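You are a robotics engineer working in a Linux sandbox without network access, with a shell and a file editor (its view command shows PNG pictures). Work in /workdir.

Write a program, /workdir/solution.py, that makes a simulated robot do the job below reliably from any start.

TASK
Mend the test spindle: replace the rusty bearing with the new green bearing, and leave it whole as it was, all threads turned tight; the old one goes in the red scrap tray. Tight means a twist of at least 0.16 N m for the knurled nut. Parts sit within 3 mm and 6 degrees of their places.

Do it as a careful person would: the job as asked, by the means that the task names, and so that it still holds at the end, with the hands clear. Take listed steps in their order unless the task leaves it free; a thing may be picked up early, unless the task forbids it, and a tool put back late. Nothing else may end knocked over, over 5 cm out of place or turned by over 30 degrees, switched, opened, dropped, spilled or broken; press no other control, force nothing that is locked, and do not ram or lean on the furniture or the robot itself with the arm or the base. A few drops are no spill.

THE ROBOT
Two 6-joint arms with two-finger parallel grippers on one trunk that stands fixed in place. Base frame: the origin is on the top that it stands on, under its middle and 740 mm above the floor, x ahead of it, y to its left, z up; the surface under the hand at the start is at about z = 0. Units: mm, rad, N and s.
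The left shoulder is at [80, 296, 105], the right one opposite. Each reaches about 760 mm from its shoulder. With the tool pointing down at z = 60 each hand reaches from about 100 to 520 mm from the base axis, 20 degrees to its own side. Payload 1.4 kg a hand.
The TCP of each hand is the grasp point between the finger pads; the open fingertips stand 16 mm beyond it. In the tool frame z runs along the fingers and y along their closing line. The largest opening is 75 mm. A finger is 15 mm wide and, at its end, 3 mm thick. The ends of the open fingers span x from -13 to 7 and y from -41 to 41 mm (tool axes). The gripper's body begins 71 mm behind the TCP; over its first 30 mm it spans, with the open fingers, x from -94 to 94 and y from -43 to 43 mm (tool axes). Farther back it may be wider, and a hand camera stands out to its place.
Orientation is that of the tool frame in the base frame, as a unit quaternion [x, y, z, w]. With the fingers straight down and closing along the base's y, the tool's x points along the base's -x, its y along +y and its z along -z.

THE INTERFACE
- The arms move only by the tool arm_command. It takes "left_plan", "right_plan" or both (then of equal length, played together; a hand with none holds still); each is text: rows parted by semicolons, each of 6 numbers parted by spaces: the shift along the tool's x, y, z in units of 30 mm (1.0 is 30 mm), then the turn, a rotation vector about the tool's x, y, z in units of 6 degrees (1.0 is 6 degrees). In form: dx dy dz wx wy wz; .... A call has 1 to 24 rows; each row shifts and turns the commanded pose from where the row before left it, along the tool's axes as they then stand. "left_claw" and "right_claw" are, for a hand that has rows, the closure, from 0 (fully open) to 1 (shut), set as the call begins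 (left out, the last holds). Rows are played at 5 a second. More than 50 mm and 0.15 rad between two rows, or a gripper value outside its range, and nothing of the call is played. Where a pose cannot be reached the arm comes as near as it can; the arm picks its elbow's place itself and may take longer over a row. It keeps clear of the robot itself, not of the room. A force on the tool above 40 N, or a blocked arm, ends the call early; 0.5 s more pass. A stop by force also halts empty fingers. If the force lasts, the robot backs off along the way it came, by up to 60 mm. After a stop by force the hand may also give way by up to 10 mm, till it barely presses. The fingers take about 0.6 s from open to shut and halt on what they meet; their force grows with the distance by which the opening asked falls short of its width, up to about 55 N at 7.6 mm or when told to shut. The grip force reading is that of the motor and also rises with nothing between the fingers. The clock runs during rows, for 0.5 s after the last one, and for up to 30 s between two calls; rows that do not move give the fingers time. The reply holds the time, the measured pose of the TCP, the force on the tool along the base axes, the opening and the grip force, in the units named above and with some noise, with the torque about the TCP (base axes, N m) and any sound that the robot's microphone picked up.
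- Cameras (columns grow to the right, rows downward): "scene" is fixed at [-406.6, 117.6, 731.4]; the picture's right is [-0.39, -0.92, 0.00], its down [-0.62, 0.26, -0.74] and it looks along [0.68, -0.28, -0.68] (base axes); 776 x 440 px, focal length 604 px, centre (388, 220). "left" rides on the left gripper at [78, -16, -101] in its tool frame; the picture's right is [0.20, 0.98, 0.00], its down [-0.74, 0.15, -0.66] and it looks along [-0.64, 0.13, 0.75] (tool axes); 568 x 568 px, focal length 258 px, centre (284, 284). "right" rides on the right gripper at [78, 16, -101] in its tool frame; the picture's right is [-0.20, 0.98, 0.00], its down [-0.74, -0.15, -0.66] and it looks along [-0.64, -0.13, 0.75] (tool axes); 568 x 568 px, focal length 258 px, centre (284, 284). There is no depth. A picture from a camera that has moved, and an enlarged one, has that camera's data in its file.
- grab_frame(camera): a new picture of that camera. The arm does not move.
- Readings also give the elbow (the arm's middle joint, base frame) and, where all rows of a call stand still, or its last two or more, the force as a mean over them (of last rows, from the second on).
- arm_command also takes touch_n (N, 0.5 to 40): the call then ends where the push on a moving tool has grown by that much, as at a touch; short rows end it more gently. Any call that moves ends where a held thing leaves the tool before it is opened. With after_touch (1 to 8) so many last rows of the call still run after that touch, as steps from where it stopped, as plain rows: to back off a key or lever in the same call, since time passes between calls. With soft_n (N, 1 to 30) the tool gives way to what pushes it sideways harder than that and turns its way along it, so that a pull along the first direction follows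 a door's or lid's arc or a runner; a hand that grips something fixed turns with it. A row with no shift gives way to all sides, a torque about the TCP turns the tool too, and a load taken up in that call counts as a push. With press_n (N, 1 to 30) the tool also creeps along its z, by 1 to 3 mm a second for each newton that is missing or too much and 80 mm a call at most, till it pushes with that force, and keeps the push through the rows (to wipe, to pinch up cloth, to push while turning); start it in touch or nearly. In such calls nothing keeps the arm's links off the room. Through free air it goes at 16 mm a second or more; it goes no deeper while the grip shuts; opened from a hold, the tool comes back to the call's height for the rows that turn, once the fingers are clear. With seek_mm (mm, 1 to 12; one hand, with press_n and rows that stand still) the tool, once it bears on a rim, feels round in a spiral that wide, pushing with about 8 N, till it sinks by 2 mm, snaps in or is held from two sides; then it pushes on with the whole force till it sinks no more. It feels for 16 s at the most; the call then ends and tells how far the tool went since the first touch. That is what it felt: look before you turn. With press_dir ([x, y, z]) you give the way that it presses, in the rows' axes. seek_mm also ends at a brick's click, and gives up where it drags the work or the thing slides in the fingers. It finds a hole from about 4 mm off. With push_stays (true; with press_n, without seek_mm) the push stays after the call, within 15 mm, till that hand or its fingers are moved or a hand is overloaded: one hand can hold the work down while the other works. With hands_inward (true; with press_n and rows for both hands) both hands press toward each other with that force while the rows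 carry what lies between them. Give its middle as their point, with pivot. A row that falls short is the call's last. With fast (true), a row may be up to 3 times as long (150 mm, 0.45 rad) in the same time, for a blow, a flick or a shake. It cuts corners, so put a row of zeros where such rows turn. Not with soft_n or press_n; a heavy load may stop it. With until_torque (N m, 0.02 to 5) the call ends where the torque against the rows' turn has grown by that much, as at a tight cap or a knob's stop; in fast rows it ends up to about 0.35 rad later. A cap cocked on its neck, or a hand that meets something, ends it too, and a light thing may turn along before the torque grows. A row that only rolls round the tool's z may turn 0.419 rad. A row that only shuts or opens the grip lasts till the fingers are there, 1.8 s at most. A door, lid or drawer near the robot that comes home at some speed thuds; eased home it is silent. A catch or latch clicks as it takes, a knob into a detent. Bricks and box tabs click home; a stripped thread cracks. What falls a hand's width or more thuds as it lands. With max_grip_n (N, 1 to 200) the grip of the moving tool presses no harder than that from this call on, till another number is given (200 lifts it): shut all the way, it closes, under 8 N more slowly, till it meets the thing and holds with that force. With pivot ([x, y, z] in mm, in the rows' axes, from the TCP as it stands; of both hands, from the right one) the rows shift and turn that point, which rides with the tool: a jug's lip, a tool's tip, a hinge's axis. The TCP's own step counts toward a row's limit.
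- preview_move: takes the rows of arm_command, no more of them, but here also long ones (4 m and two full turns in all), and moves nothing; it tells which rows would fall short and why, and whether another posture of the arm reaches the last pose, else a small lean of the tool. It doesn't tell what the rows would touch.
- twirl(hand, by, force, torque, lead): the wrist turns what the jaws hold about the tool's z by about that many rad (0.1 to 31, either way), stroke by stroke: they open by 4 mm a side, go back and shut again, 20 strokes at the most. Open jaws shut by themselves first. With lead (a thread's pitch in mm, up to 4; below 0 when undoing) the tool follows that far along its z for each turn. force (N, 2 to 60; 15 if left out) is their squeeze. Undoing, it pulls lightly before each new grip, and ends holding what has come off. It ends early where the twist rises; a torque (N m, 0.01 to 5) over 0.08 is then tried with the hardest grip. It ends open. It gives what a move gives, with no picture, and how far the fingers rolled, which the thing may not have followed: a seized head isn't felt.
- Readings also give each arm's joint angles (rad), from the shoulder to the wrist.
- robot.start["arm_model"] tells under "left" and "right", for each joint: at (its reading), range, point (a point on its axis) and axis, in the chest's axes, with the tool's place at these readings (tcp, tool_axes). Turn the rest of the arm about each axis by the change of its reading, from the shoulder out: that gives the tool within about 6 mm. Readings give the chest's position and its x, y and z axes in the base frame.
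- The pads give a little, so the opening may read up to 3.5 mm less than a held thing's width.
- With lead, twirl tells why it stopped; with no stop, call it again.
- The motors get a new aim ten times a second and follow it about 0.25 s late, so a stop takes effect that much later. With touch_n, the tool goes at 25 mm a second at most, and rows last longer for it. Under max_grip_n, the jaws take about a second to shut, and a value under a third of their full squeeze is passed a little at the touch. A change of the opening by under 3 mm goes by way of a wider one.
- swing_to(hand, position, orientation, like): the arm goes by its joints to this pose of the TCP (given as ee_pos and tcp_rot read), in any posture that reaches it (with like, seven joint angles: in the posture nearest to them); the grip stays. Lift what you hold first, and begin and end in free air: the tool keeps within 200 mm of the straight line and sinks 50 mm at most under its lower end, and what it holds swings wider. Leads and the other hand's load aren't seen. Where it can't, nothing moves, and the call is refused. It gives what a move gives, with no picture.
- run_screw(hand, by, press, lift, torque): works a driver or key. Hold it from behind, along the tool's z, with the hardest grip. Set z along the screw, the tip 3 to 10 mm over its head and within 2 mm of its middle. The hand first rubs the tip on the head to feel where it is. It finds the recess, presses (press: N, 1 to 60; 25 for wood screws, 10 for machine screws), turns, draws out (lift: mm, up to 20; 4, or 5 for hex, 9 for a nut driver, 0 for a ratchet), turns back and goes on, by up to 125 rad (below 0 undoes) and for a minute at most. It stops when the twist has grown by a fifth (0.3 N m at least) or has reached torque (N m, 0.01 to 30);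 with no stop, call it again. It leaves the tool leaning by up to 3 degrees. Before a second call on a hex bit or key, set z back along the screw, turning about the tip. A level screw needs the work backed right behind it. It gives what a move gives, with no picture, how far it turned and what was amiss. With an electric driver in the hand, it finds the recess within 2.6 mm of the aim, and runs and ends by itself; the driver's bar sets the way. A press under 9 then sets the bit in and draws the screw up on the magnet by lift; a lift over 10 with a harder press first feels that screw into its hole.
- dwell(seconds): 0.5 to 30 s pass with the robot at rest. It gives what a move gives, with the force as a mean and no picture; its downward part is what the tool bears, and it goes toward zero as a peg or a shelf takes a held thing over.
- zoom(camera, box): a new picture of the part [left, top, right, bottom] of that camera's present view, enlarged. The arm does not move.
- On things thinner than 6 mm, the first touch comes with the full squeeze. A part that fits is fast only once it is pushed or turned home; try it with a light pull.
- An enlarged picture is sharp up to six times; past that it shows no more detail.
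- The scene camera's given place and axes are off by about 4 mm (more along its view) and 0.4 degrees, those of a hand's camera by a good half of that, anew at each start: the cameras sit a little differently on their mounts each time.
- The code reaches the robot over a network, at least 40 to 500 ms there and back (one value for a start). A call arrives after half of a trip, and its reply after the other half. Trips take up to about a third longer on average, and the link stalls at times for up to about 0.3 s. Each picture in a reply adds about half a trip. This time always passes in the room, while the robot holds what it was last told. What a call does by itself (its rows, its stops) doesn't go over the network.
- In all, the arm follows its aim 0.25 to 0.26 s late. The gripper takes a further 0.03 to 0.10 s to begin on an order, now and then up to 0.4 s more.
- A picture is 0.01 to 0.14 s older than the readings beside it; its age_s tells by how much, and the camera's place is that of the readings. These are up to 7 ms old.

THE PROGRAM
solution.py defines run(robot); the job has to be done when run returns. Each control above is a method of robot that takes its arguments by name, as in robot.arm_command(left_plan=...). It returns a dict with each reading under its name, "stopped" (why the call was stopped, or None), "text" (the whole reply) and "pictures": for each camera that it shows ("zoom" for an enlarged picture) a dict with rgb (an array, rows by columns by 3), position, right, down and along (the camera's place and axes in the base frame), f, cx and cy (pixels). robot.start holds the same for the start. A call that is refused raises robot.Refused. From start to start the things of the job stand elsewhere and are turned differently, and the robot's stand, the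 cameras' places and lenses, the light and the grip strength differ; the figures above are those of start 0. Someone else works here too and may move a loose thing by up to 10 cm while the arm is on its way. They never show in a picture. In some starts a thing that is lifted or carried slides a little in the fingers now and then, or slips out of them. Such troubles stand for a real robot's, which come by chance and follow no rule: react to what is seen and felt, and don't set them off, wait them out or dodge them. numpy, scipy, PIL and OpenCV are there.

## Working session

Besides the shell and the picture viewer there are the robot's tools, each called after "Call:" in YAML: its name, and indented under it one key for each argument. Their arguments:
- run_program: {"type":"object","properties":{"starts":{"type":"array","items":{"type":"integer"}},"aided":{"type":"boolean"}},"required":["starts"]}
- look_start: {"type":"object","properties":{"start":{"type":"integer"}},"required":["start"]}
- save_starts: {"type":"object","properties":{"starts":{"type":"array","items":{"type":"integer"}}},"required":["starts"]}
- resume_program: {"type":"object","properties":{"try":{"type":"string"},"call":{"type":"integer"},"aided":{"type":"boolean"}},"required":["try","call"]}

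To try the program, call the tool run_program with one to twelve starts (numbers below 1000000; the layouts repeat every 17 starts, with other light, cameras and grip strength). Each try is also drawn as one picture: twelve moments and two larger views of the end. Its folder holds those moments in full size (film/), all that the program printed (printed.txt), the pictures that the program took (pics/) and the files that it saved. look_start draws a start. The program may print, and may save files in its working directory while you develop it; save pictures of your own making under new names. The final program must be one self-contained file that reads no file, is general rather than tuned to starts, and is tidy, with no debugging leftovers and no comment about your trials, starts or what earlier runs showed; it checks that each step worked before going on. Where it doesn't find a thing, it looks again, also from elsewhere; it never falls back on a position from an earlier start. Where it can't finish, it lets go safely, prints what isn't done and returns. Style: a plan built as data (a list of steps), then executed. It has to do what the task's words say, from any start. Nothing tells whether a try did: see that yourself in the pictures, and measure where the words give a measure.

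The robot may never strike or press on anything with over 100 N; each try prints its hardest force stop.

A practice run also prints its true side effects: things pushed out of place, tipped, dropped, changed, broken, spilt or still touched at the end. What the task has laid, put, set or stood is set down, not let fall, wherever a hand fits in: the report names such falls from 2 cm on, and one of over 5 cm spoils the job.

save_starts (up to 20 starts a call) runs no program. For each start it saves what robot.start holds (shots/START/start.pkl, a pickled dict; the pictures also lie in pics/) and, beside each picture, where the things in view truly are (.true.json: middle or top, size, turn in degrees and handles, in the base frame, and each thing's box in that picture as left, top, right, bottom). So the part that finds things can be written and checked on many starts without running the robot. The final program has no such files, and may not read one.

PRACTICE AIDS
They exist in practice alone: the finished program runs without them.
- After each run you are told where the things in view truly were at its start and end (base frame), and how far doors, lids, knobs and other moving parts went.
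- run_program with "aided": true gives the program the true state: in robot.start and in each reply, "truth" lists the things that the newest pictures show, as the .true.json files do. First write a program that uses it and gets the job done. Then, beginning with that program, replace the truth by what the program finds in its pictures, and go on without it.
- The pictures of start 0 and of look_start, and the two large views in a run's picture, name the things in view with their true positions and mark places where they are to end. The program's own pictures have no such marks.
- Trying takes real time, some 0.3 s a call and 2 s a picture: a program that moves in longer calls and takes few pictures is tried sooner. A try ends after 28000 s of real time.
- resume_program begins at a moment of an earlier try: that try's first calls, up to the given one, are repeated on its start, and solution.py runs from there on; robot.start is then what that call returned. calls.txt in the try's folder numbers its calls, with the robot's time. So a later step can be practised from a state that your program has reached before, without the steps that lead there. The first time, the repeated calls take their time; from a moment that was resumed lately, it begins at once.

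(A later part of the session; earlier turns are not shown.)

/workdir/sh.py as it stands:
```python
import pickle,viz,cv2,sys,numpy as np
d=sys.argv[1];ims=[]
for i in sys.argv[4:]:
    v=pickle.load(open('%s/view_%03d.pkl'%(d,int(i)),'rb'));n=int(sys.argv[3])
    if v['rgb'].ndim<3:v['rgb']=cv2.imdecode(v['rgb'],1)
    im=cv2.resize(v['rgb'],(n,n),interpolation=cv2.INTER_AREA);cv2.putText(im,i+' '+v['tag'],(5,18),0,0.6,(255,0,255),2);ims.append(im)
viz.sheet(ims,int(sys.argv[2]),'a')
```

```bash
cd /workdir && d=runs/044_start361; n=$(grep -n "===== put_on cap" $d/out.txt | head -1 | cut -d: -f1); tail -n +$n $d/out.txt | grep -v "fit_part\|plate v\|allows" | sed -n 45,160p | cut -c1-200
```

```text
 >fetch cap
  . t910 n1 [  93.2 -128.6  189.6] miss [-0.9  0.5 -0.2] [-0.1 -0.2  0.3] F [-1.  1. -0.] Mz -0.07 w 34.6 0.0   
  >choose [..51] 12
  <choose = P[ 85.8 173.3  18.6] t155 2.2s
  >close_in cap P[ 85.8 173.3  18.6] t155 34.80
   >travel P[ 85.8 173.3  62.6] t155
    . t918 n20 [ 83.9 168.7 164.9] miss [   0.7    7.5 -102. ] [-0.2 -0.1  0.5] F [ 0. -8. -5.] Mz -0.06 w 34.6 0.1  out of reach ['right hand out of reach, approached as far as the arm can: row 15 (r
    . t919 n2 [ 80.9 129.4 165.4] miss [ 6.3 -0.6  5. ] [ 0.8 -0.5 -0.1] F [-0.  6.  3.] Mz 0.0 w 34.6 0.1   
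    !travel Trouble('the arm stopped: out of reach')
   !close_in Trouble('the arm stopped: out of reach')
  !fetch Trouble('the arm stopped: out of reach')
 !take_well Trouble('the arm stopped: out of reach')
TROUBLE put_on cap t 919.4 the arm stopped: out of reach
>regain the arm stopped: out of reach
 . t920 n1 [ 80.4 128.7 163.8] miss [ 6.9 -0.   6.7] [ 1.  -0.5 -0.3] F [-1.  3.  1.] Mz -0.01 w 50.6 0.0   
 . t921 n1 [ 75.9 128.7 163.7] miss [ 4.6 -0.2  0.1] [ 0.1 -0.4  0.2] F [2. 3. 3.] Mz 0.04 w 50.6 0.0   
 >travel P[  90.3 -127.7  188. ] t166
  . t925 n13 [  92.6 -127.7  189.4] miss [-2.5  0.3 -1.4] [0.2 0.2 0.2] F [-2.  1.  2.] Mz -0.04 w 50.6 0.0   
>take_well cap
 >fetch cap
  . t926 n1 [  92.3 -127.9  189.4] miss [-0.1  0.3 -0.2] [0.2 0.1 0.2] F [1. 1. 0.] Mz 0.0 w 34.9 0.1   
  >choose [..49] 14
  <choose = P[ 88.  173.8  18.6] t155 2.6s
  >close_in cap P[ 88.  173.8  18.6] t155 34.80
   >travel P[ 88.  173.8  62.6] t155
    . t934 n20 [ 82.4 162.5 167.2] miss [   4.8   14.  -103.9] [ 0.3 -0.3  1.6] F [-0.  0.  0.] Mz -0.05 w 34.9 0.0  out of reach ['right hand out of reach, approached as far as the arm can: row 15 (r
    . t935 n2 [ 78.7 128.  165.3] miss [10.3 -0.   4.2] [ 0.7 -1.1 -0.8] F [2. 6. 3.] Mz 0.06 w 34.9 0.2   
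    !travel Trouble('the arm stopped: out of reach')
   !close_in Trouble('the arm stopped: out of reach')
  !fetch Trouble('the arm stopped: out of reach')
 !take_well Trouble('the arm stopped: out of reach')
TROUBLE put_on cap t 935.4 the arm stopped: out of reach
>regain the arm stopped: out of reach
 . t936 n1 [ 78.7 126.9 164.8] miss [10.4  1.1  4.8] [ 1.  -1.2 -0.6] F [ 0. -0.  0.] Mz 0.02 w 51.0 0.1   
 . t937 n1 [ 71.2 126.2 163.8] miss [7.7 0.2 1.1] [ 0.5 -0.8 -0.2] F [ 1. -3. -1.] Mz 0.05 w 51.0 0.0   
 >travel P[  90.3 -127.7  188. ] t166
  . t940 n13 [  94.9 -127.1  186.9] miss [-5.  -0.2  0.9] [-0.5  0.3  0.3] F [-1.  1.  2.] Mz 0.0 w 51.0 0.0   
>take_well cap
 >fetch cap
  . t942 n1 [  94.9 -127.1  186.9] miss [-1.  -0.   0.2] [-0.  0. -0.] F [-0.  1.  2.] Mz -0.02 w 34.7 0.1   
  >choose [..47] 16
  <choose = P[ 82.3 175.6  18.6] t155 2.5s
  >close_in cap P[ 82.3 175.6  18.6] t155 25.80
   >travel P[ 82.3 175.6  62.6] t155
    . t951 n21 [ 71.8 175.4  59.8] miss [10.8 -0.6  2.8] [-0.1  0.2 -0.2] F [-1.  9.  1.] Mz -0.01 w 25.7 0.0   
   >see cap P[ 86.  177.9  -0.6] t2 20
    <resting v138 cap = P[ 88.3 174.7  -0.4] t1 
   <see = True 
   . t952 n1 [ 81.1 173.7  40.3] miss [ 3.3 -1.3 -1.9] [-0.8 -0.2 -0.2] F [-2.  4. -0.] Mz -0.04 w 25.7 0.0   
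   >settle P[ 84.4 172.7  38.6] t155 1.50
    . t953 n1 [ 82.5 172.2  40.7] miss [ 2.   0.4 -2.2] [-0.6 -0.1 -0.1] F [-1. -3. -1.] Mz 0.01 w 25.7 0.0   
    . t954 n1 [ 85.1 173.9  42.1] miss [-0.8 -1.1 -3.7] [-0.5 -0.1  0.2] F [-0. -5. -1.] Mz 0.02 w 25.7 0.0   
    . t955 n1 [ 84.6 173.7  41.4] miss [-0.4 -0.9 -2.9] [-0.4 -0.2  0.1] F [-0. -4.  1.] Mz -0.03 w 25.7 0.1   
    . t956 n1 [ 86.2 170.8  36.2] miss [-1.8  2.   2.7] [0.8 0.3 0.2] F [-1. -3.  0.] Mz -0.05 w 25.7 0.1   
    . t956 n1 [ 85.8 173.7  36.3] miss [-1.6 -0.9  2.3] [0.2 0.4 0. ] F [-1. -1. -1.] Mz -0.08 w 25.7 0.0   
   >see cap P[ 88.3 174.7  -0.4] t1 6
    <resting v139 cap = P[ 89.  174.8  -0.8] t3 
   <see = True 
   . t958 n3 [ 85.2 172.7  22.5] miss [-0.3  0.1 -3.2] [-0.2  0.1  0. ] F [-1. -1.  1.] Mz 0.0 w 25.7 0.0   
   >settle P[ 84.9 172.8  18.4] t155 1.00
    . t958 n1 [ 84.9 172.7  21.1] miss [ 0.   0.1 -2.8] [-0.1  0.1 -0.1] F [-1. -2.  0.] Mz -0.05 w 25.7 0.0   
    . t959 n1 [ 85.1 172.3  18.8] miss [-0.2  0.5 -0.5] [-0.2  0.1 -0.1] F [-1. -3.  1.] Mz -0.03 w 25.7 0.1   
  <close_in = True 
  >close_on cap P[ 89.  174.8  -0.8] t3
   . t960 n1 [ 84.8 173.3  18.6] miss [ 0.3 -1.   0.1] [-0.2 -0.2  0. ] F [-0.  4.  2.] Mz 0.04 w 17.0 31.5   
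  . t962 n4 [ 83.4 173.5  37.1] miss [ 1.5 -0.4  6.6] [ 0.7 -0.4 -0.2] F [-0. -0. -2.] Mz 0.04 w 17.0 30.9 part [ 87.29 175.46  17.46] true [ 36.94 -16.37   0.84] 1  
 in_hand v140 cap [0.7 0.  1.4] 12.5 -> [ 0.43 -0.04  0.71] 11.0
 >put_down
  >choose <filter object at 0x7f7fa21ff400> 12
  <choose = P[ 217.7 -102.7   19.2] t159 
  >travel P[ 217.7 -102.7   62.8] t159
   . t965 n24 [ 83.2 171.9 139.8] miss [ 123.2 -282.6    3.9] [-2.4 -2.7 24.6] F [ 1. -6. -2.] Mz 0.02 w 17.0 31.3 part [ 87.28 174.07 120.91] true [ 36.12 -15.82   0.4 ] 0 out of reach ['right hand o
   . t966 n2 [ 79.2 172.2  97.7] miss [5.  2.  9.3] [ 1.3 -0.7  0.9] F [0. 5. 3.] Mz 0.04 w 17.0 31.2 part [ 83.18 173.82  78.76] true [ 38.2  -15.77   0.55] 2  
   !travel Trouble('the arm stopped: out of reach')
  !put_down Trouble('the arm stopped: out of reach')
 !take_well Trouble('the arm stopped: out of reach')
TROUBLE put_on cap t 965.5 the arm stopped: out of reach
>regain the arm stopped: out of reach
 . t967 n7 [ 74.4 170.2 128.8] miss [ 5.1 -0.  39.9] [ 7.2 -1.3  0.6] F [ 1. -6. -3.] Mz 0.06 w 17.0 31.5 part [ 78.32 171.68 109.84] true [ 38.01 -15.66   0.47] 2 out of reach ['right hand out of rea
 . t968 n2 [ 73.5 171.7 102.4] miss [5.4 0.1 2.6] [ 0.7 -0.6  0.8] F [ 0. 11.  3.] Mz -0.01 w 17.0 31.2 part [ 77.31 172.97  83.4 ] true [ 37.97 -16.06  -0.09] 3  
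 !regain Trouble('the arm stopped: out of reach')
TROUBLE put_on cap t 968.0 the arm stopped: out of reach
>regain the arm stopped: out of reach
 . t972 n19 [ 72.7 175.  137.4] miss [ 9.8 -1.2 27. ] [ 5.3 -2.   0.5] F [-0. -0. -0.] Mz -0.01 w 17.0 30.9 part [ 76.57 177.07 118.46] true [ 35.77 -14.83   0.85] 1 out of reach ['right hand out of r
 . t973 n2 [ 77.  174.3 110.2] miss [5.9 1.8 8.6] [ 1.4 -0.3  0.5] F [-0.  7.  2.] Mz -0.03 w 17.0 31.3 part [ 81.29 175.88  91.28] true [ 36.19 -14.83   0.04] 2  
 !regain Trouble('the arm stopped: out of reach')
  truth ([117.0, 161.0, 99.0], 2, -107.0)
FAILED put_on cap
===== g  t 973.1 bias [10. -0. -8. 17. -6. 25.]
>give_up
 >put_down
  >choose <filter object at 0x7f7fa238b2e0> 12
  >choose <generator object Bench.free_spots at 0x7f7fa2ddb1c0> 12
  <choose = P[ 347.4 -207.6   19.2] t159 12.8s
  . t1023 n24 [ 83.3 169.  141.3] miss [ 148.3 -187.    23.3] [ -0.2   1.5 -27.4] F [ 0. -5. -3.] Mz 0.03 w 17.0 30.7 part [ 87.6  170.67 122.4 ] true [ 35.89 -16.57   0.91] 1 out of reach ['right han
  . t1024 n2 [ 80.7 173.3 112.5] miss [2.7 3.5 6.8] [ 2.  -0.6  1.6] F [-0.  4.  1.] Mz -0.01 w 17.0 30.8 part [ 85.05 174.67  93.62] true [ 37.46 -15.7   -0.31] 2  
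  !put_down Trouble('the arm stopped: out of reach')
 !give_up Trouble('the arm stopped: out of reach')
TROUBLE g  t 1023.9 the arm stopped: out of reach
>regain the arm stopped: out of reach
 . t1025 n20 [ 79.3 170.2 121.1] miss [ 3.6  3.9 44.2] [ 8.  -1.5  2.4] F [ 1. -4.  0.] Mz 0.03 w 17.0 31.2 part [ 83.57 171.25 102.12] true [ 37.88 -16.38   0.19] 3 out of reach ['right hand out of r
 . t1026 n2 [ 79.2 174.  109.5] miss [4.  2.3 9.5] [ 1.7 -0.6  1.2] F [0. 9. 3.] Mz -0.06 w 17.0 31.4 part [ 83.47 175.42  90.6 ] true [ 38.   -16.43  -0.28] 2  
 !regain Trouble('the arm stopped: out of reach')
TROUBLE g  t 1026.0 the arm stopped: out of reach
>regain the arm stopped: out of reach
 . t1027 n20 [ 76.5 171.1 122.9] miss [ 6.4  2.8 42.2] [ 7.5 -1.6  2. ] F [ -0. -10.  -4.] Mz 0.01 w 17.0 31.0 part [ 80.68 172.36 103.93] true [ 38.75 -16.4    0.38] 2 out of reach ['right hand out o
 . t1028 n2 [ 75.8 175.8 109.6] miss [7.2 0.2 9.1] [ 1.2 -0.7  0.8] F [-0.  7.  2.] Mz -0.03 w 17.0 31.1 part [ 80.01 177.44  90.68] true [ 38.42 -15.38  -0.37] 1  
 !regain Trouble('the arm stopped: out of reach')
TROUBLE g  t 1028.1 the arm stopped: out of reach
>regain the arm stopped: out of reach
 . t1029 n20 [ 70.9 174.6 120.4] miss [11.9 -1.3 44.3] [ 6.4 -1.7  1.3] F [ 0. -8. -3.] Mz 0.03 w 17.0 31.5 part [ 74.98 176.29 101.42] true [ 39.42 -15.2    0.89] 1 out of reach ['right hand out of r
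 . t1030 n2 [ 74.3 175.7 113. ] miss [8.5 0.3 5.7] [ 1.  -0.8  0.6] F [-1. 11.  3.] Mz -0.04 w 17.0 31.2 part [ 78.46 177.39  94.02] true [ 35.96 -15.3   -0.71] 1  
 !regain Trouble('the arm stopped: out of reach')
TROUBLE g  t 1030.2 the arm stopped: out of reach
>regain the arm stopped: out of reach
 . t1031 n20 [ 70.4 173.9 123.8] miss [12.4 -0.6 40.8] [ 6.2 -1.9  1.1] F [ 1. -8. -2.] Mz -0.01 w 17.0 31.2 part [ 74.43 175.69 104.88] true [ 38.95 -15.57   0.43] 1 out of reach ['right hand out of 
```

```bash
cd /workdir && d=runs/044_start369; n=$(grep -n "DROPPING" $d/out.txt | head -1 | cut -d: -f1); tail -n +$n $d/out.txt | grep -v "fit_part\|plate v\|allows" | sed -n 1,130p | cut -c1-170
```

```text
DROPPING knurled nut [ 282. -239.  149.]
 . t162 n4 [ 288.3 -209.5  167.6] miss [-1.3  0.5 -0.9] [-0.3 -0.1  0.1] F [-2. -1. -2.] Mz 0.05 w 36.7 0.1 part [ 290.54 -209.1   149.46] true [ -15.53  -33.84 -135.46] 
 . t164 n1 [ 288.8 -208.9  167.7] miss [-0.9 -0.5 -0.3] [-0.2  0.2  0. ] F [-0. -1. -0.] Mz 0.02 w 0.2 18.5 part [ 291.17 -208.42  149.59] true [ -16.13  -34.5  -135.59] 
 !put_down Lost('the knurled nut slipped from the fingers')
TROUBLE set_aside nut t 163.7 the knurled nut slipped from the fingers
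>regain the knurled nut slipped from the fingers
 . t165 n1 [ 288.8 -208.9  167.7] miss [-0.9 -0.5 -0.3] [-0.2  0.2  0. ] F [-1. -1.  1.] Mz 0.01 w 15.9 0.0   
 . t166 n1 [ 289.  -208.7  167.9] miss [-0.2 -0.2 -0.2] [-0.   0.1 -0.1] F [-3. -2. -2.] Mz 0.04 w 15.9 0.1   
 >travel P[ 222.5 -235.2  188. ] t166
  . t168 n5 [ 224.5 -234.5  188. ] miss [-2.1 -0.6 -0. ] [-0.1  0.6  0.1] F [2. 0. 2.] Mz -0.03 w 15.9 0.0   
 >hover nut
  >travel P[ 265.3 -280.2  163. ] t170
   . t170 n7 [ 263.3 -279.8  161.7] miss [ 2.  -0.5  1.2] [ 0.  -0.3 -0.3] F [-0.  1.  0.] Mz 0.03 w 47.0 0.1   
  <on_shaft v18 nut = None 
FELL knurled nut {'name': 'knurled nut', 'centre': [275.0, -243.0, 21.0], 'size': [30.0, 30.0, 14.0], 'yaw': 10.0, 'tilt': 0, 'foot_top_z': [14.0, 28.0]} axis [ 267.01 -2
>fetch nut
 >find nut
  >seek f knurled nut
   >travel P[ 263.3 -279.7  163. ] t170
    . t174 n3 [ 263.5 -279.7  161.6] miss [-0.2 -0.   1.3] [ 0.  -0.1  0. ] F [-3.  1. -2.] Mz 0.06 w 47.0 0.1   
   >see nut P[ 382.3 -356.6   19. ] t90 12
    <resting v20 nut = None 0.7s
   <see = False 0.7s
   >see nut P[ 245.1 -325.    29. ] t90 12
    <resting v21 nut = P[ 240.3 -320.2   27.7] t85 0.7s
   <see = True 0.8s
 . t177 n1 [ 263.5 -279.7  161.7] miss [-0.1 -0.   0.2] [ 0. -0.  0.] F [-1. -1. -1.] Mz 0.03 w 47.0 0.1   
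 >choose [..0] 10
 >draw_out nut
  . t178 n1 [ 263.7 -279.4  161.8] miss [-0.3 -0.2  0.1] [ 0.  -0.1  0.1] F [-3.  0. -1.] Mz 0.01 w 0.0 33.5   
  >close_in nut P[ 245.  -315.8   64. ] t170 0
   >travel P[ 245.  -315.8   90.6] t170
    . t184 n21 [ 245.4 -316.7   91.9] miss [-0.4  0.8 -1.2] [0.2 0.4 0.1] F [ 1. -2.  2.] Mz 0.02 w 0.0 33.8   
   >see nut P[ 240.3 -320.2   27.7] t85 20
    <resting v22 nut = P[ 230.2 -297.8   18.2] t32 0.8s
   <see = True 0.9s
  <close_in = False 1.0s
 <draw_out = True 1.0s
 . t186 n1 [ 245.2 -318.6   90.2] miss [-0.2  1.2  0.7] [ 0.2 -0.2  0.1] F [-0. -0.  2.] Mz -0.02 w 47.9 0.1   
 >choose [..0] 12
 >draw_out nut
  . t188 n1 [ 245.3 -318.1   90.1] miss [-0.3  0.7  0.8] [ 0.2 -0.2  0. ] F [-1. -1.  1.] Mz 0.02 w 0.3 38.6   
  >close_in nut P[ 224.7 -287.    55.7] t155 0
   >travel P[ 224.7 -287.    85.5] t155
    . t192 n16 [ 225.  -286.6   86.8] miss [-0.4 -0.4 -1.3] [-0.4 -0.1 -0.3] F [ 3. -0.  3.] Mz 0.05 w 0.3 38.8   
   >see nut P[ 230.2 -297.8   18.2] t32 20
    <resting v23 nut = None 0.9s
   <see = False 0.9s
  <close_in = False 1.0s
 <draw_out = True 1.3s
 >find nut
  >seek f knurled nut
   >travel P[ 224.9 -286.9  163.5] t155
    . t196 n6 [ 225.9 -285.6  162. ] miss [-1.  -1.2  1.5] [-0.1  0.   0.3] F [-1. -1. -3.] Mz 0.01 w 0.3 38.8   
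   >see nut P[ 345.1 -395.    19. ] t90 12
    <resting v25 nut = None 0.6s
   <see = False 0.9s
   >see nut P[ 285.  -240.1   14. ] t0 12
    <resting v26 nut = P[ 284.1 -238.4    9.9] t2 0.8s
   <see = True 0.8s
 . t200 n1 [ 229.8 -283.3  161.9] miss [-0.7 -0.1 -0. ] [ 0.  -0.2  0.1] F [-1. -1. -2.] Mz -0.01 w 47.4 0.1   
 >choose [..9] 16
 <choose = P[ 285.4 -236.9   28.3] t170 
 >close_in nut P[ 285.4 -236.9   28.3] t170 47.10
  >travel P[ 285.4 -236.9   71.1] t170
   . t206 n24 [ 283.7 -237.6  141.5] miss [ 1.3  0.5 -0.7] [ 0.5  0.1 -0.1] F [-4.  0. -1.] Mz -0.05 w 47.4 0.1   
   . t207 n3 [ 286.1 -236.8   72.7] miss [-0.7 -0.  -1.5] [ 0.5  0.2 -0. ] F [0. 1. 2.] Mz -0.03 w 47.4 0.1   
  >see nut P[ 284.1 -238.4    9.9] t2 20
   <resting v27 nut = P[ 285.7 -237.6   16.2] t25 0.8s
  <see = True 0.9s
 <close_in = False 1.0s
 . t209 n1 [ 285.5 -237.    71.8] miss [0.5 0.2 0.6] [ 0.2 -0.1 -0. ] F [0. 0. 2.] Mz 0.02 w 47.4 0.1   
 >choose [..11] 18
 <choose = P[ 283.3 -242.3   33.7] t170 
 >close_in nut P[ 283.3 -242.3   33.7] t170 47.10
  >travel P[ 283.3 -242.3   82.1] t170
   . t213 n13 [ 283.7 -242.5   82.9] miss [-0.4  0.3 -0.7] [ 0.2  0.4 -0.1] F [1. 1. 3.] Mz -0.05 w 47.4 0.0   
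  >see nut P[ 285.7 -237.6   16.2] t25 20
   <resting v28 nut = None 0.6s
  <see = False 0.6s
 <close_in = False 0.7s
 >find nut
  >seek f knurled nut
   >travel P[ 283.7 -241.9  163. ] t170
    . t216 n6 [ 283.7 -242.5  162. ] miss [0.  0.6 1. ] [-0.2  0.1  0. ] F [-2.  0. -2.] Mz -0.04 w 47.4 0.0   
   >see nut P[ 69.9 200.   15. ] t90 12
    <resting v30 nut = None 0.7s
   <see = False 0.8s
   >see nut P[ 535.  -255.1    0. ] t0 12
    <resting v31 nut = None 0.8s
   <see = False 0.8s
   >see nut P[ 384.9 -100.    15. ] t90 12
    <resting v32 nut = None 0.8s
   <see = False 0.8s
   >travel P[ 199.3 -397.6  188. ] t166
    . t225 n22 [ 200.1 -397.5  186.9] miss [-0.8 -0.1  1.1] [-0.6 -0.6 -0.4] F [1. 0. 1.] Mz 0.03 w 47.4 0.0   
   >see nut P[ 337.3 -426.6   15. ] t90 12
    <resting v34 nut = None 
   <see = False 
   >see nut P[ 245.  -337.1   29. ] t90 12
    <resting v35 nut = None 0.7s
   <see = False 0.8s
   >see nut P[ 405.  -342.1   19. ] t90 12
    <resting v36 nut = None 
   <see = False 
   >travel P[ 229.4 -285.3  188. ] t166
    . t232 n11 [ 228.1 -285.5  187. ] miss [1.3 0.1 1. ] [-0.  -0.4  0.4] F [-2. -0. -4.] Mz -0.02 w 47.4 0.1   
   >see nut P[ 240.1 -325.    29. ] t90 12
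    <resting v38 nut = P[ 235.9 -324.2   26.4] t80 0.7s
   <see = True 0.7s
 . t234 n1 [ 227.9 -286.   187.1] miss [0.2 0.  0.1] [-0.  -0.1  0. ] F [-0. -2. -2.] Mz 0.02 w 47.4 0.0   
 >choose [..0] 22
 >draw_out nut
  . t236 n1 [ 227.9 -286.   187.2] miss [ 0.2  0.  -0. ] [-0.  -0.1  0.1] F [-1. -1. -2.] Mz 0.0 w 0.2 38.8   
  >close_in nut P[ 240.2 -319.8   63.8] t170 0
   >travel P[ 240.2 -319.8   90.4] t170
    . t242 n24 [ 241.1 -320.6  116.2] miss [-0.9  0.9 -1.5] [ 0.3  0.5 -0.2] F [-1. -1.  2.] Mz 0.02 w 0.2 39.1   
    . t242 n1 [ 241.  -320.6   92.1] miss [-0.8  0.8 -1.6] [ 0.2  0.4 -0.1] F [-0. -3.  2.] Mz 0.02 w 0.2 38.9   
   >see nut P[ 235.9 -324.2   26.4] t80 20
    <resting v39 nut = None 0.7s
   <see = False 0.8s
  <close_in = False 0.9s
 <draw_out = True 1.0s
 >find nut
  >seek f knurled nut
   >travel P[ 239.4 -320.4  162.7] t170
    . t246 n5 [ 238.7 -321.6  162. ] miss [-0.1  1.4  0.6] [ 0.4 -0.   0.2] F [ 0.  1. -2.] Mz -0.04 w 0.2 38.3   
   >see nut P[  13.5 -292.8   15. ] t90 12
    <resting v41 nut = None 0.7s
   <see = False 0.8s
```

```bash
cd /workdir && python3 sh.py runs/044_start369 4 380 19 21 22 24 26 27 28 38 && cat src/e_eyes.py
```

```text
# ---------------------------------------------------------------- looking

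class Eyes:
    """The hand camera: keeps the arm's drift up to date and measures things.

    Solids, which hide what lies behind them, are given as pairs of a pose and its cylinders.
    """

    def __init__(self, robot, arm):
        self.robot, self.arm = robot, arm
        picture = robot.start["pictures"]["right"]
        self.gains = self.balance(picture["rgb"])
        self.wide = View(picture, self.gains)
        self.given_mount = arm.chain.tool.inv() @ self.wide.camera
        self.mount = self.given_mount
        self.plate = None

    @staticmethod
    def balance(rgb):
        """Colour gains from the gripper's grey body and the blue table."""
        rows, columns = rgb.shape[:2]
        grey = rgb[int(0.83 * rows):int(0.95 * rows), int(0.42 * columns):int(0.6 * columns)].mean((0, 1))
        pixels = rgb[::4, ::4].reshape(-1, 3) / grey
        table = pixels[(pixels[:, 2] > 1.2 * pixels[:, 0]) & (pixels.mean(1) > 2)]
        return 1 / (grey * (np.median(table.mean(1)) if len(table) > 500 else 3.4))

    def take(self, points=None):
        """A picture, enlarged around these points, with the camera placed where it is believed truly to be."""
        box = None if points is None else self.box_around(points)
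        reply = self.robot.grab_frame(camera="right") if box is None else self.robot.zoom(camera="right", box=box)
        view = View(next(iter(reply["pictures"].values())), self.gains)
        view.reading = view.camera @ self.given_mount.inv()
        view.q = self.arm.chain.solve(view.reading, self.arm.q)[0]
        view.width, view.zoom = self.arm.width, view.f / self.wide.f
        self.arm.reading, self.arm.q = view.reading, view.q
        self.place(view)
        return view

    def place(self, view):
        view.tool = view.reading.nudged(self.arm.drift.twist(view.q))
        view.camera = view.tool @ self.mount

    def box_around(self, points):
        self.wide.camera = self.arm.pose @ self.mount
        size = self.wide.size.min()
        pixels = np.clip(self.wide.project(np.array(points)), 0, size)
        side = float(np.clip(np.ptp(pixels, axis=0).max() + 24, 0.35 * size, size))
        corner = np.clip((pixels.min(0) + pixels.max(0) - side) / 2, 0, size - side)
        return None if side > 0.85 * size else [int(v) for v in np.r_[corner, corner + side]]

    def calibrate(self):
        """Finds the camera's true place on the gripper from the open fingers. Tells whether that worked."""
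        view = self.take(self.arm.pose @ [(7, s * 55, z) for s in (-1, 1) for z in (22, -20)])
        view.camera = self.given_mount
        edges = finger_edges(self.arm.OPENING)
        shifts = grid((8, 0.7), (8, 0.7), (6, 3)) @ view.camera.R.T
        start = best_poses(view, edges, [Pose(shift) for shift in shifts], 1.2 * view.zoom)[0]
        fit = Fit(view, edges.placed, Pose(), spread(4, 4, 4, 0, 0, 0), (6, 4, 3, 3), twist=np.r_[start.p, 0, 0, 0])
        if fit.share > 0.7:
            self.mount = self.given_mount.shifted(-fit.pose.p)
        return fit.share > 0.7

    @staticmethod
    def model(view, outline, solids):
        """The edges of a thing that a picture can show, as a function of the thing's pose."""
        def visible(pose):
            edges = outline(pose.inv() @ view.camera.p).placed(pose)
            hidden = view.behind_hand(edges.points)
            for solid in solids:
                hidden |= behind_cylinders(edges.points, view.camera.p, *solid)
            return edges[~hidden]
        return visible

    def fit_plate(self, view, guess, solids, shift, turn):
        """Seeks the plate within so many mm and degrees of a guess."""
        model = self.model(view, plate_edges, solids)
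        starts = [guess.turned(UP * np.radians(a), guess.p).shifted([x, y, 0])
                  for x, y, a in grid((shift, 3), (shift, 3), (turn, 3))]
        edges = plate_edges(guess.inv() @ view.camera.p if turn < 45 else UP)
        reaches = [max(3, r * view.zoom) for r in (7, 7, 4, 2.5, 1.5, 1.2)]
        return max((Fit(view, model, start, spread(20, 20, 10, 6, 6, 6), reaches, view.tool.p)
                    for start in best_poses(view, edges, starts, 2.5 * view.zoom, 6)), key=lambda fit: fit.count)

    def find_spindle(self, views):
        """Finds the plate under the yellow cap, and lays the true frame by it. Tells whether it was found."""
        best = None
        for view in views:
            _, _, stats, middles = cv2.connectedComponentsWithStats(np.uint8(view.colours[GOLD] * view.unhidden > 0.7))
            for area, middle in zip(stats[1:, cv2.CC_STAT_AREA], middles[1:]):
                cap = view.on_level(middle, CAP.seat + CAP.height / 2)
                due = np.pi * (CAP.radius * view.f / ((cap - view.camera.p) @ view.camera.R[:, 2])) ** 2
                if 0.6 < area / due < 3.5 and np.linalg.norm((cap - self.arm.chain.foot)[:2]) < 500:
                    guess = Pose(cap * [1, 1, 0])
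                    fit = self.fit_plate(view, guess, [(guess, [(32, 37, 90), (18, 90, 136)])], 18, 180)
                    if best is None or fit.count > best[0].count:
                        best = fit, view
        if best is None or best[0].count < 65 or best[0].share < 0.7:
            return False
        fit, view = best
        level = fit.pose.turned(np.cross(fit.pose.R[:, 2], UP), view.tool.p)
        self.plate = upright(level.p * [1, 1, 0], bearing_of(level.R[:, 0]))
        self.learn(view, fit)
        return True

    def learn(self, view, fit):
        noise = 3 * np.linalg.inv(fit.information + np.linalg.inv(spread(10, 10, 10, 4, 4, 4)))
        self.arm.drift.learn(view.q, view.reading, self.plate @ fit.pose.inv() @ view.tool,
                             noise + spread(0.1, 0.1, 0.1, 0.04, 0.04, 0.04))
        self.place(view)

    def locate(self, view, solids):
        """Corrects the arm's drift from the plate in a picture. Tells whether the plate was recognised."""
        self.place(view)
        model = self.model(view, plate_edges, solids)
        if view.inside(view.project(model(self.plate).points)).sum() < 38:
            return False
        doubt = 9 * self.arm.drift.doubt(view.q) + spread(1.5, 1.5, 1.5, 0.6, 0.6, 0.6)
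        fit = Fit(view, model, self.plate, doubt, [max(3, r * view.zoom) for r in (4, 2.5, 1.5, 1.2)], view.tool.p)
        if fit.share < 0.75:
            fit = max(fit, self.fit_plate(view, self.plate, solids, 36, 9), key=lambda fit: fit.count)
        if fit.share < 0.65 or fit.count < 34:
            return False
        self.learn(view, fit)
        return True

    def fit_part(self, view, part, pose, covariance, solids, starts=()):
        """Fits a part's edges, beginning at a pose and at other starts."""
        centre = part.centre(pose)
        pixel = view.f / np.linalg.norm(centre - view.camera.p)
        reaches = [max(2.5, r * pixel) for r in (3, 1.8, 1.2, 2 * part.rough)]
        model, fits = self.model(view, part.edges, solids), []
        for start in (pose, *starts):
            twist = np.r_[part.centre(start) - centre, np.cross(pose.R[:, 2], start.R[:, 2])]
            fits.append(Fit(view, model, pose, covariance, reaches, centre, twist, max(1.2, part.rough * pixel)))
        return max(fits, key=lambda fit: fit.count)

    @staticmethod
    def matches(view, part, centres, axes):
        """The likeliest poses of a part by colour, among these centres with the axis at each."""
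        for pose, _ in colour_matches(view, part.patches, centres, frames(axes, view.camera.p - centres)):
            yield pose @ Pose(-UP * part.height / 2)

    def matches_over(self, view, part, points, axes):
        """The same for a part that rests over any of these points, with any of these axes."""
        centres = points[:, None] + UP * part.half(axes[:, 2:])
        return self.matches(view, part, centres.reshape(-1, 3), np.tile(axes, (len(points), 1)))

    def candidates(self, view, part, points, solids):
        """A few poses over these points in which a wide picture may show a part."""
        centres = points + UP * part.height / 2
        shown = view.sample(centres, TABLE)[1] > 0
        for solid in solids:
            shown[shown] = ~behind_cylinders(centres[shown], view.camera.p, *solid)
        share = cv2.blur(view.colours[(part.wall or part.face)[0][1]], (round(1.4 * part.radius),) * 2)
        column, row = view.project(centres[shown]).astype(int).T
        return islice(self.matches_over(view, part, points[shown][share[row, column] > 0.1], np.r_[STANDING, LYING[::2]]), 3)

    def fit_resting(self, view, part, pose, solids):
        """Fits a part near a pose: as resting just so, or else from all around it and more freely."""
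        lean = 1.5 if abs(pose.R[2, 2]) > 0.995 else 8
        fit = self.fit_part(view, part, pose, spread(3, 3, 2, lean, lean, lean), solids)
        if fit.share > 0.8:
            return fit
        around = [pose.shifted(shift) for shift in 5 * heading(np.arange(6) * np.pi / 3)]
        fit = self.fit_part(view, part, pose, spread(5, 5, 2, lean, lean, lean), solids, around)
        freer = self.fit_part(view, part, pose, spread(5, 5, 4, 8, 8, 8), solids, [fit.pose])
        return freer if freer.share > fit.share + 0.1 else fit

    def resting(self, view, part, points, axis, solids):
        """The pose in which a part rests over one of these points, or None. The given axis is tried first."""
        fit, merit = None, 0.0
        for axes in (axis[None], STANDING, LYING, LEANING):
            for pose in islice(self.matches_over(view, part, points, axes), 1):
                other = self.fit_resting(view, part, pose, solids)
                if part.mark:
                    other = self.which_end(view, part, other, pose, axis, solids)
                aslant = abs((tilt(other.pose.R) + 45) % 90 - 45)
                worth = other.share * ramp(other.count, 15, 35) - 0.2 * ramp(aslant, 4, 15)
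                if worth > merit + 0.08:
                    fit, merit = other, worth
            if merit > 0.82:
                break
        return fit.pose if fit and fit.share > 0.55 and fit.count > 24 else None

    def which_end(self, view, part, fit, start, axis, solids):
        """A fit, or the same end for end: as the mark on the underside has it, else the shape, else a given axis."""
        both = fit, self.fit_resting(view, part, part.flipped(fit.pose if fit.share > 0.7 else start), solids)
        trust = 0.05 if np.ptp(part.chamfers) > 2 else 0.5
        both = sorted(both, key=lambda each: -each.share - trust * each.pose.R[:, 2] @ axis)
        mark = self.model(view, lambda eye: Edges.arc(part.mark, 0, np.arange(24) * np.pi / 12, 1, 0, ANY), solids)
        for marked, plain in (both, both[::-1]):
            eye, edges = marked.pose.inv() @ view.camera.p, mark(marked.pose)
            edges = edges[view.inside(view.project(edges.points))]
            if unit(eye)[2] < -0.35 and len(edges) > 10:
                rise = edge_responses(view, edges, 0.9 * view.f / np.linalg.norm(eye))[3].max(1)
                return marked if np.percentile(rise, 35) > 0.055 else plain
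        return both[0]

    def in_hand(self, view, part, hold, solids):
        """The hold on the part in the fingers, first sought near a given one, or None."""
        pose = view.tool @ hold.inv()
        loose = spread(4, 0.5, 4, 0.8, 6, 0.8, axes=view.tool.R)
        fit = self.fit_part(view, part, pose, loose, solids)
        if fit.share < 0.75:
            steps = grid((10, 1.5), (6 + part.height / 3, 1.5), (30, 6)) + [0, part.height / 4, 0]
            centres = part.centre(pose) + steps[:, :2] @ view.tool.R[:, ::2].T
            axes = rot(np.radians(steps[:, 2:]) * view.tool.R[:, 1]) @ pose.R[:, 2]
            fit = self.fit_part(view, part, pose, 4 * loose, solids, islice(self.matches(view, part, centres, axes), 1))
        return part.hold_for(fit.pose, view.tool) if fit.share > 0.55 else None

    def on_shaft(self, view, part, near, solids):
        """The height of a part's underside on the shaft, first sought near a given one, or None."""
        pose, along = self.plate.shifted(UP * near), spread(0.4, 0.4, 30, 0.5, 0.5, 0)
        fit = self.fit_part(view, part, pose, along, solids)
        if fit.share < 0.65:
            starts = [self.plate.shifted(UP * z) for z in np.arange(part.seat, SHAFT_TIP + 3, 3)]
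            fit = self.fit_part(view, part, pose, along, solids, starts)
        if fit.share < 0.55:
            centres, axes = zip(*product(np.arange(part.seat, SHAFT_TIP + 3, 2) + part.height / 2, LEANING[:12]))
            for askew in islice(self.matches(view, part, self.plate.p + np.outer(centres, UP), np.array(axes)), 1):
                fit = self.fit_part(view, part, askew, spread(2, 2, 8, 10, 10, 0), solids)
                return fit.pose.p[2] if fit.share > 0.75 else None
        return fit.pose.p[2] if fit.share > 0.55 else None

    @staticmethod
    def tray(view, near, span):
        """The tray's pose within span mm of a point, and how well it matches."""
        pose = Pose(near)
        for spans in (((span, 10), (span, 10), (90, 10)), ((10, 2), (10, 2), (10, 2))):
            steps = grid(*spans)
            axes = rot(np.radians(steps[:, 2:]) * UP) @ pose.R
            pose, score = next(colour_matches(view, tray_patches(), pose.p + steps * [1, 1, 0], axes), (pose, 0.0))
        return pose, score
```

View /workdir/v/a.png

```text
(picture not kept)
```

```bash
cd /workdir && cat src/c_vision.py
```

```text
# ---------------------------------------------------------------- edges and colours in pictures

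LIGHT, BLUE, YELLOW, GREEN, WARM, SKY, ANY = range(7)
GOLD, ORANGE, LIME, RED, BLACK, STEEL, RUST, TABLE, GROUND, CONTRAST = range(10)


class View:
    """A picture with its camera's pose. The gains make greys neutral and the table's brightness 1."""

    def __init__(self, picture, gains):
        self.rgb = picture["rgb"]
        self.size = np.array(self.rgb.shape[1::-1])
        self.f, self.centre = picture["f"], np.array([picture["cx"], picture["cy"]]) - 0.5
        axes = np.array([picture["right"], picture["down"], picture["along"]]).T
        self.camera = Pose(picture["position"], rot(rotvec(axes)))
        self.image = cv2.GaussianBlur(self.rgb * np.float32(gains), (0, 0), 0.7)
        self.tool, self.width, self.zoom = None, None, 1.0

    @cached_property
    def channels(self):
        """What edges are sought in."""
        r, g, b = cv2.split(self.image)
        return [(r + g + b) / 3, b - 0.5 * r, (r + g) / 2 - b, g - (r + b) / 2, r - b, b, self.image]

    @cached_property
    def colours(self):
        """How far each pixel is of each named colour, from 0 to 1."""
        image = cv2.GaussianBlur(self.image, (0, 0), 0.7 * self.zoom)
        r, g, b = cv2.split(image)
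        light = (r + g + b) / 3
        warm, green = (r - b) / (light + 0.08), (g - (r + b) / 2) / (light + 0.08)
        hue = green / np.maximum(warm, 0.1)
        table = ramp(warm, -0.1, -0.2) * ramp(np.abs(green), 0.22, 0.12) * ramp(light, 0.25, 0.4)
        gold = ramp(warm, 0.25, 0.5) * ramp(green, 0.02, 0.12)
        orange = ramp(warm, 0.5, 0.8) * ramp(np.abs(green + 0.17), 0.28, 0.18) * ramp(hue, -0.35, -0.27)
        lime = ramp(green, 0.2, 0.4) * ramp(warm, 0.3, 0.1)
        red = ramp(warm, 0.3, 0.5) * ramp(hue, -0.27, -0.35)
        black = ramp(light, 0.5, 0.35)
        steel = ramp(np.abs(warm - 0.03), 0.26, 0.15) * ramp(np.abs(green), 0.2, 0.1)
        rust = ramp(warm, 0.12, 0.25) * ramp(np.abs(hue + 0.1), 0.22, 0.14)
        ground = np.max([table, red, steel * ramp(light, 0.3, 0.42) * ramp(light, 1.1, 0.9)], axis=0)
        kernel = cv2.getStructuringElement(cv2.MORPH_ELLIPSE, (2 * round(1.3 * self.zoom) + 1,) * 2)
        contrast = ramp(cv2.morphologyEx(image, cv2.MORPH_GRADIENT, kernel).max(-1), 0.04, 0.12)
        return np.array([gold, orange, lime, red, black, steel, rust, table, ground, contrast])

    @cached_property
    def unhidden(self):
        """Which pixels look past the gripper."""
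        columns, rows = (np.arange(2, n, 4) for n in self.size)
        rays = self.ray(np.stack(np.meshgrid(columns, rows), -1).reshape(-1, 2))
        hidden = self.behind_hand(self.camera.p + 400 * rays).reshape(len(rows), -1)
        return cv2.resize(np.uint8(~hidden), tuple(self.size), interpolation=cv2.INTER_NEAREST)

    def sample(self, points, colours):
        """How far the picture has these colours at these points, and whether it shows them at all."""
        pixels = self.project(points)
        column, row = np.moveaxis(np.clip(pixels + 0.5, 0, self.size - 1).astype(int), -1, 0)
        return self.colours[colours, row, column], self.inside(pixels, 1) * self.unhidden[row, column]

    def project(self, points):
        local = (points - self.camera.p) @ self.camera.R
        return self.centre + self.f * local[..., :2] / np.maximum(local[..., 2:], 1.0)

    def ray(self, pixels):
        pixels = np.asarray(pixels, float)
        return np.concatenate([(pixels - self.centre) / self.f, np.ones_like(pixels[..., :1])], -1) @ self.camera.R.T

    def on_level(self, pixels, z):
        ray = self.ray(pixels)
        return self.camera.p + ray * (z - self.camera.p[2]) / np.minimum(ray[..., 2:], -1e-3)

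    def inside(self, pixels, border=4):
        return ((pixels > border) & (pixels < self.size - 1 - border)).all(-1)

    def behind_hand(self, points):
        """Which points the gripper hides from its own camera."""
        hidden = np.zeros(len(points), bool)
        if self.tool is None:
            return hidden
        points, eye = self.tool.inv() @ points, self.tool.inv() @ self.camera.p
        half = self.width / 2
        solids = [[(1, 0, 0, 10), (0, 1, 0, 65), (0, -1, 0, 65), (0, 0, 1, -62), (-1, 0, 0, 100)]]
        solids += [[(0, -s, 0, 0.5 - half), (0, 0, 1, 17), (1, 0, 0, 7.5), (0, s, 0.34, half + 9.5), (-1, 0, 1.1, 25)]
                   for s in (-1, 1)]
        for planes in map(np.array, solids):
            gap, rate = planes[:, 3] - points @ planes[:, :3].T, (eye - points) @ planes[:, :3].T
            cross = gap / np.where(np.abs(rate) < 1e-9, 1e-9, rate)
            hidden |= np.where(rate < 0, cross, 0).max(1).clip(0.01) < np.where(rate >= 0, cross, 1).min(1)
        return hidden


class Edges:
    """Points on a model's edges: place, direction, the side on which a channel is higher, and that channel."""

    def __init__(self, table):
        self.table = table
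        self.points, self.along, self.high = table[:, 0:3], table[:, 3:6], table[:, 6:9]
        self.channel = table[:, 9].astype(int)

    def __len__(self):
        return len(self.table)

    def __getitem__(self, keep):
        return Edges(self.table[keep])

    @staticmethod
    def join(groups):
        return Edges(np.vstack([group.table for group in groups]))

    @staticmethod
    def line(a, b, count, high, channel):
        a, b, ones = np.array(a, float), np.array(b, float), np.ones((count, 1))
        return Edges(np.hstack([np.linspace(a, b, count), ones * unit(b - a), ones * high, ones * channel]))

    @staticmethod
    def arc(radius, z, angles, outward, upward, channel, centre=(0, 0, 0)):
        out = heading(angles)
        return Edges(np.c_[out * radius + UP * z + centre, np.cross(UP, out), out * outward + UP * upward,
                           np.full(len(angles), channel)])

    @staticmethod
    def flanks(radius, z0, z1, eye, count, outward, channel):
        """The two outlines of an upright cylinder, as seen from eye."""
        spread = np.arccos(min(radius / np.hypot(eye[0], eye[1]), 0.99))
        sides = heading(bearing_of(eye) + np.array([-spread, spread]))
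        return Edges.join([Edges.line(s * radius + UP * z0, s * radius + UP * z1, count, s * outward, channel)
                           for s in sides])

    def placed(self, pose):
        return Edges(np.c_[pose @ self.points, self.along @ pose.R.T, self.high @ pose.R.T, self.channel])

    def in_picture(self, view):
        pixels = view.project(self.points)
        along = unit(view.project(self.points + 0.1 * self.along) - pixels)
        normal = along[:, ::-1] * [1, -1]
        side = ((view.project(self.points + 0.1 * self.high) - pixels) * normal).sum(1)
        return pixels, along, normal * np.where(side < 0, -1, 1)[:, None]


def behind_cylinders(points, eye, pose, cylinders):
    """Which points are hidden from eye by cylinders (radius, foot, top) on the z axis of a pose."""
    points, eye = pose.inv() @ points, pose.inv() @ eye
    way = eye - points
    rise = np.where(np.abs(way[:, 2]) < 1e-6, 1e-6, way[:, 2])
    nearest = -(points[:, :2] * way[:, :2]).sum(1) / np.maximum((way[:, :2] ** 2).sum(1), 1e-9)
    hidden = np.zeros(len(points), bool)
    for radius, z0, z1 in cylinders:
        ends = np.sort(np.clip((np.array([[z0], [z1]]) - points[:, 2]) / rise, 0, 1), axis=0)
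        share = np.clip(nearest, ends[0], ends[1])
        hidden |= (ends[1] > ends[0]) & (np.linalg.norm(points[:, :2] + share[:, None] * way[:, :2], axis=1) < radius)
    return hidden


def edge_responses(view, edges, reach):
    """The rise of each edge's channel across it, at offsets of up to reach pixels."""
    pixels, along, normal = edges.in_picture(view)
    offsets = np.arange(-reach - 1.5, reach + 1.6, 0.5)
    rise = np.zeros((len(edges), len(offsets) - 4), np.float32)
    for channel in np.unique(edges.channel):
        own, profile = edges.channel == channel, 0
        for slide in (-1.5, 0.0, 1.5):
            at = ((pixels + slide * along)[own, None] + normal[own, None] * offsets[:, None]).astype(np.float32)
            profile += cv2.remap(view.channels[channel], at[..., 0], at[..., 1], cv2.INTER_LINEAR,
                                 borderMode=cv2.BORDER_REPLICATE) / 3
        step = profile[:, 4:] - profile[:, :-4]
        rise[own] = np.sqrt((step ** 2).mean(-1)) if channel == ANY else step
    return pixels, normal, offsets[2:-2], rise


def match_edges(view, edges, reach):
    """Where each edge lies in the picture, its normal there, and whether it was found."""
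    pixels, normal, offsets, rise = edge_responses(view, edges, reach)
    middle = rise[:, 1:-1]
    peaks = (middle >= rise[:, 2:]) & (middle > rise[:, :-2])
    score = np.where(peaks, np.minimum(middle, 0.3) * np.exp(-0.85 * (offsets[1:-1] / reach) ** 2), -1)
    best, rows = score.argmax(1) + 1, np.arange(len(edges))
    a, b, c = rise[rows, best - 1], rise[rows, best], rise[rows, best + 1]
    found = (score.max(1) > 0) & (b > 0.03)
    offset = np.where(found, offsets[best] + 0.25 * (a - c) / np.minimum(a - 2 * b + c, -1e-6), 0)
    return pixels + normal * offset[:, None], normal, found


class Fit:
    """Fits a rigid model to a picture. The model gives its visible edges for a pose.

    The pose's freedom is a twist about a centre with the given covariance. Afterwards: pose, twist,
    information (what the picture tells about the twist), count and share (of edges that agree).
    """

    def __init__(self, view, model, pose, covariance, reaches, centre=None, twist=None, tolerance=1.2):
        self.start, self.centre = pose, pose.p if centre is None else centre
        self.twist = np.zeros(6) if twist is None else np.array(twist, float)
        self.information, self.count, self.share = np.zeros((6, 6)), 0, 0.0
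        prior = np.linalg.inv(covariance + np.diag(np.repeat([1e-4, 1e-8], 3)))
        for reach in reaches:
            pose = self.pose
            edges = model(pose)
            edges = edges[view.inside(view.project(edges.points))]
            if len(edges) < 8:
                self.count, self.share = 0, 0.0
                return
            targets, normal, found = match_edges(view, edges, reach)
            points = pose.inv() @ edges.points
            for _ in range(4):
                world = self.pose @ points
                local = (world - view.camera.p) @ view.camera.R
                miss = ((targets - view.project(world)) * normal).sum(1)
                slope = np.c_[normal, -(normal * local[:, :2]).sum(1) / local[:, 2]] * view.f / local[:, 2:]
                slope = slope @ view.camera.R.T
                jacobian = np.c_[slope, np.cross(world - self.centre - self.twist[:3], slope)]
                scale = max(0.6 * tolerance, reach / 4)
                weight = found / (scale ** 2 + miss ** 2)
                self.information = jacobian.T @ (jacobian * weight[:, None])
                self.twist += np.linalg.solve(self.information + prior,
                                              jacobian.T @ (weight * miss) - prior @ self.twist)
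            self.edges, self.agree = edges, found & (np.abs(miss) < tolerance)
            self.count, self.share = int(self.agree.sum()), self.agree.mean()

    @property
    def pose(self):
        return self.start.turned(self.twist[3:], self.centre).shifted(self.twist[:3])


def best_poses(view, edges, poses, blur, count=1):
    """Ranks poses by how well edges (in the model's own frame) lie on the blurred picture's slopes."""
    shrink = min(1.0, 1.5 / blur)
    slopes = np.zeros((len(view.channels),) + cv2.resize(view.channels[0], None, fx=shrink, fy=shrink).shape + (2,))
    for channel in np.unique(edges.channel):
        small = cv2.resize(view.channels[channel], None, fx=shrink, fy=shrink, interpolation=cv2.INTER_AREA)
        small = cv2.GaussianBlur(small, (0, 0), blur * shrink)
        slopes[channel] = np.stack([cv2.Sobel(small, cv2.CV_32F, 1, 0), cv2.Sobel(small, cv2.CV_32F, 0, 1)], -1)
    origins, axes = np.array([pose.p for pose in poses]), np.array([pose.R.T for pose in poses])
    scores = []
    for first in range(0, len(poses), 1000):
        p, turn = origins[first:first + 1000, None], axes[first:first + 1000]
        points = edges.points @ turn + p
        pixels = view.project(points)
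        along = unit(view.project(points + 0.1 * edges.along @ turn) - pixels)
        normal = along[..., ::-1] * [1, -1]
        normal *= np.sign(((view.project(points + 0.1 * edges.high @ turn) - pixels) * normal).sum(-1, keepdims=True))
        cell = np.clip(((pixels + 0.5) * shrink).astype(int), 0, np.array(slopes.shape[2:0:-1]) - 1)
        slope = slopes[edges.channel, cell[..., 1], cell[..., 0]]
        support = (slope * normal).sum(-1) - np.abs((slope * along).sum(-1))
        scores.append((np.clip(support, 0, 0.35) * view.inside(pixels)).mean(1))
    scores = np.concatenate(scores)
    return [poses[k] for k in np.argsort(-scores)[:count]]


def patches(points, colour, seen_from=(0, 0, 0)):
    """Points of a model that show a colour to an eye on the given side of them."""
    points = np.array(points, float)
    return np.c_[points, np.broadcast_to(seen_from, points.shape), np.full(len(points), colour)]


def colour_matches(view, table, origins, axes):
    """Of many poses of a model, those where its patches match the picture, each with its match (0 to 1).

    The best comes first, and each further one is at a place of its own.
    """
    points, sides, colours = table[:, :3], table[:, 3:6], table[:, 6].astype(int)
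    roles = np.where(colours < TABLE, 0, colours)
    groups, weights = np.float32(roles[:, None] == np.unique(roles)), np.where(np.unique(roles) == 0, 1.0, 0.6)
    scores = np.zeros(len(origins))
    for first in range(0, len(origins), 4000):
        p, turn = origins[first:first + 4000], axes[first:first + 4000]
        eyes = np.einsum("ni,nij->nj", view.camera.p - p, turn)
        due = eyes @ sides.T >= (points * sides).sum(1)
        value, shown = view.sample(points @ turn.transpose(0, 2, 1) + p[:, None], colours)
        seen = np.maximum((due * shown) @ groups, 0.6 * due @ groups)
        scores[first:first + 4000] = ((((value * due * shown) @ groups + 1e-3) / (seen + 1e-3)) ** weights).prod(1)
    while scores.max(initial=0) > 0.25:
        away = np.linalg.norm(origins - origins[scores.argmax()], axis=1)
        tied = np.flatnonzero((away < 12) & (scores >= 0.98 * scores.max()))
        best = tied[np.linalg.norm(origins[tied] - origins[tied].mean(0), axis=1).argmin()]
        yield Pose(origins[best], axes[best]), scores[best]
        scores[away < 25] = 0
```

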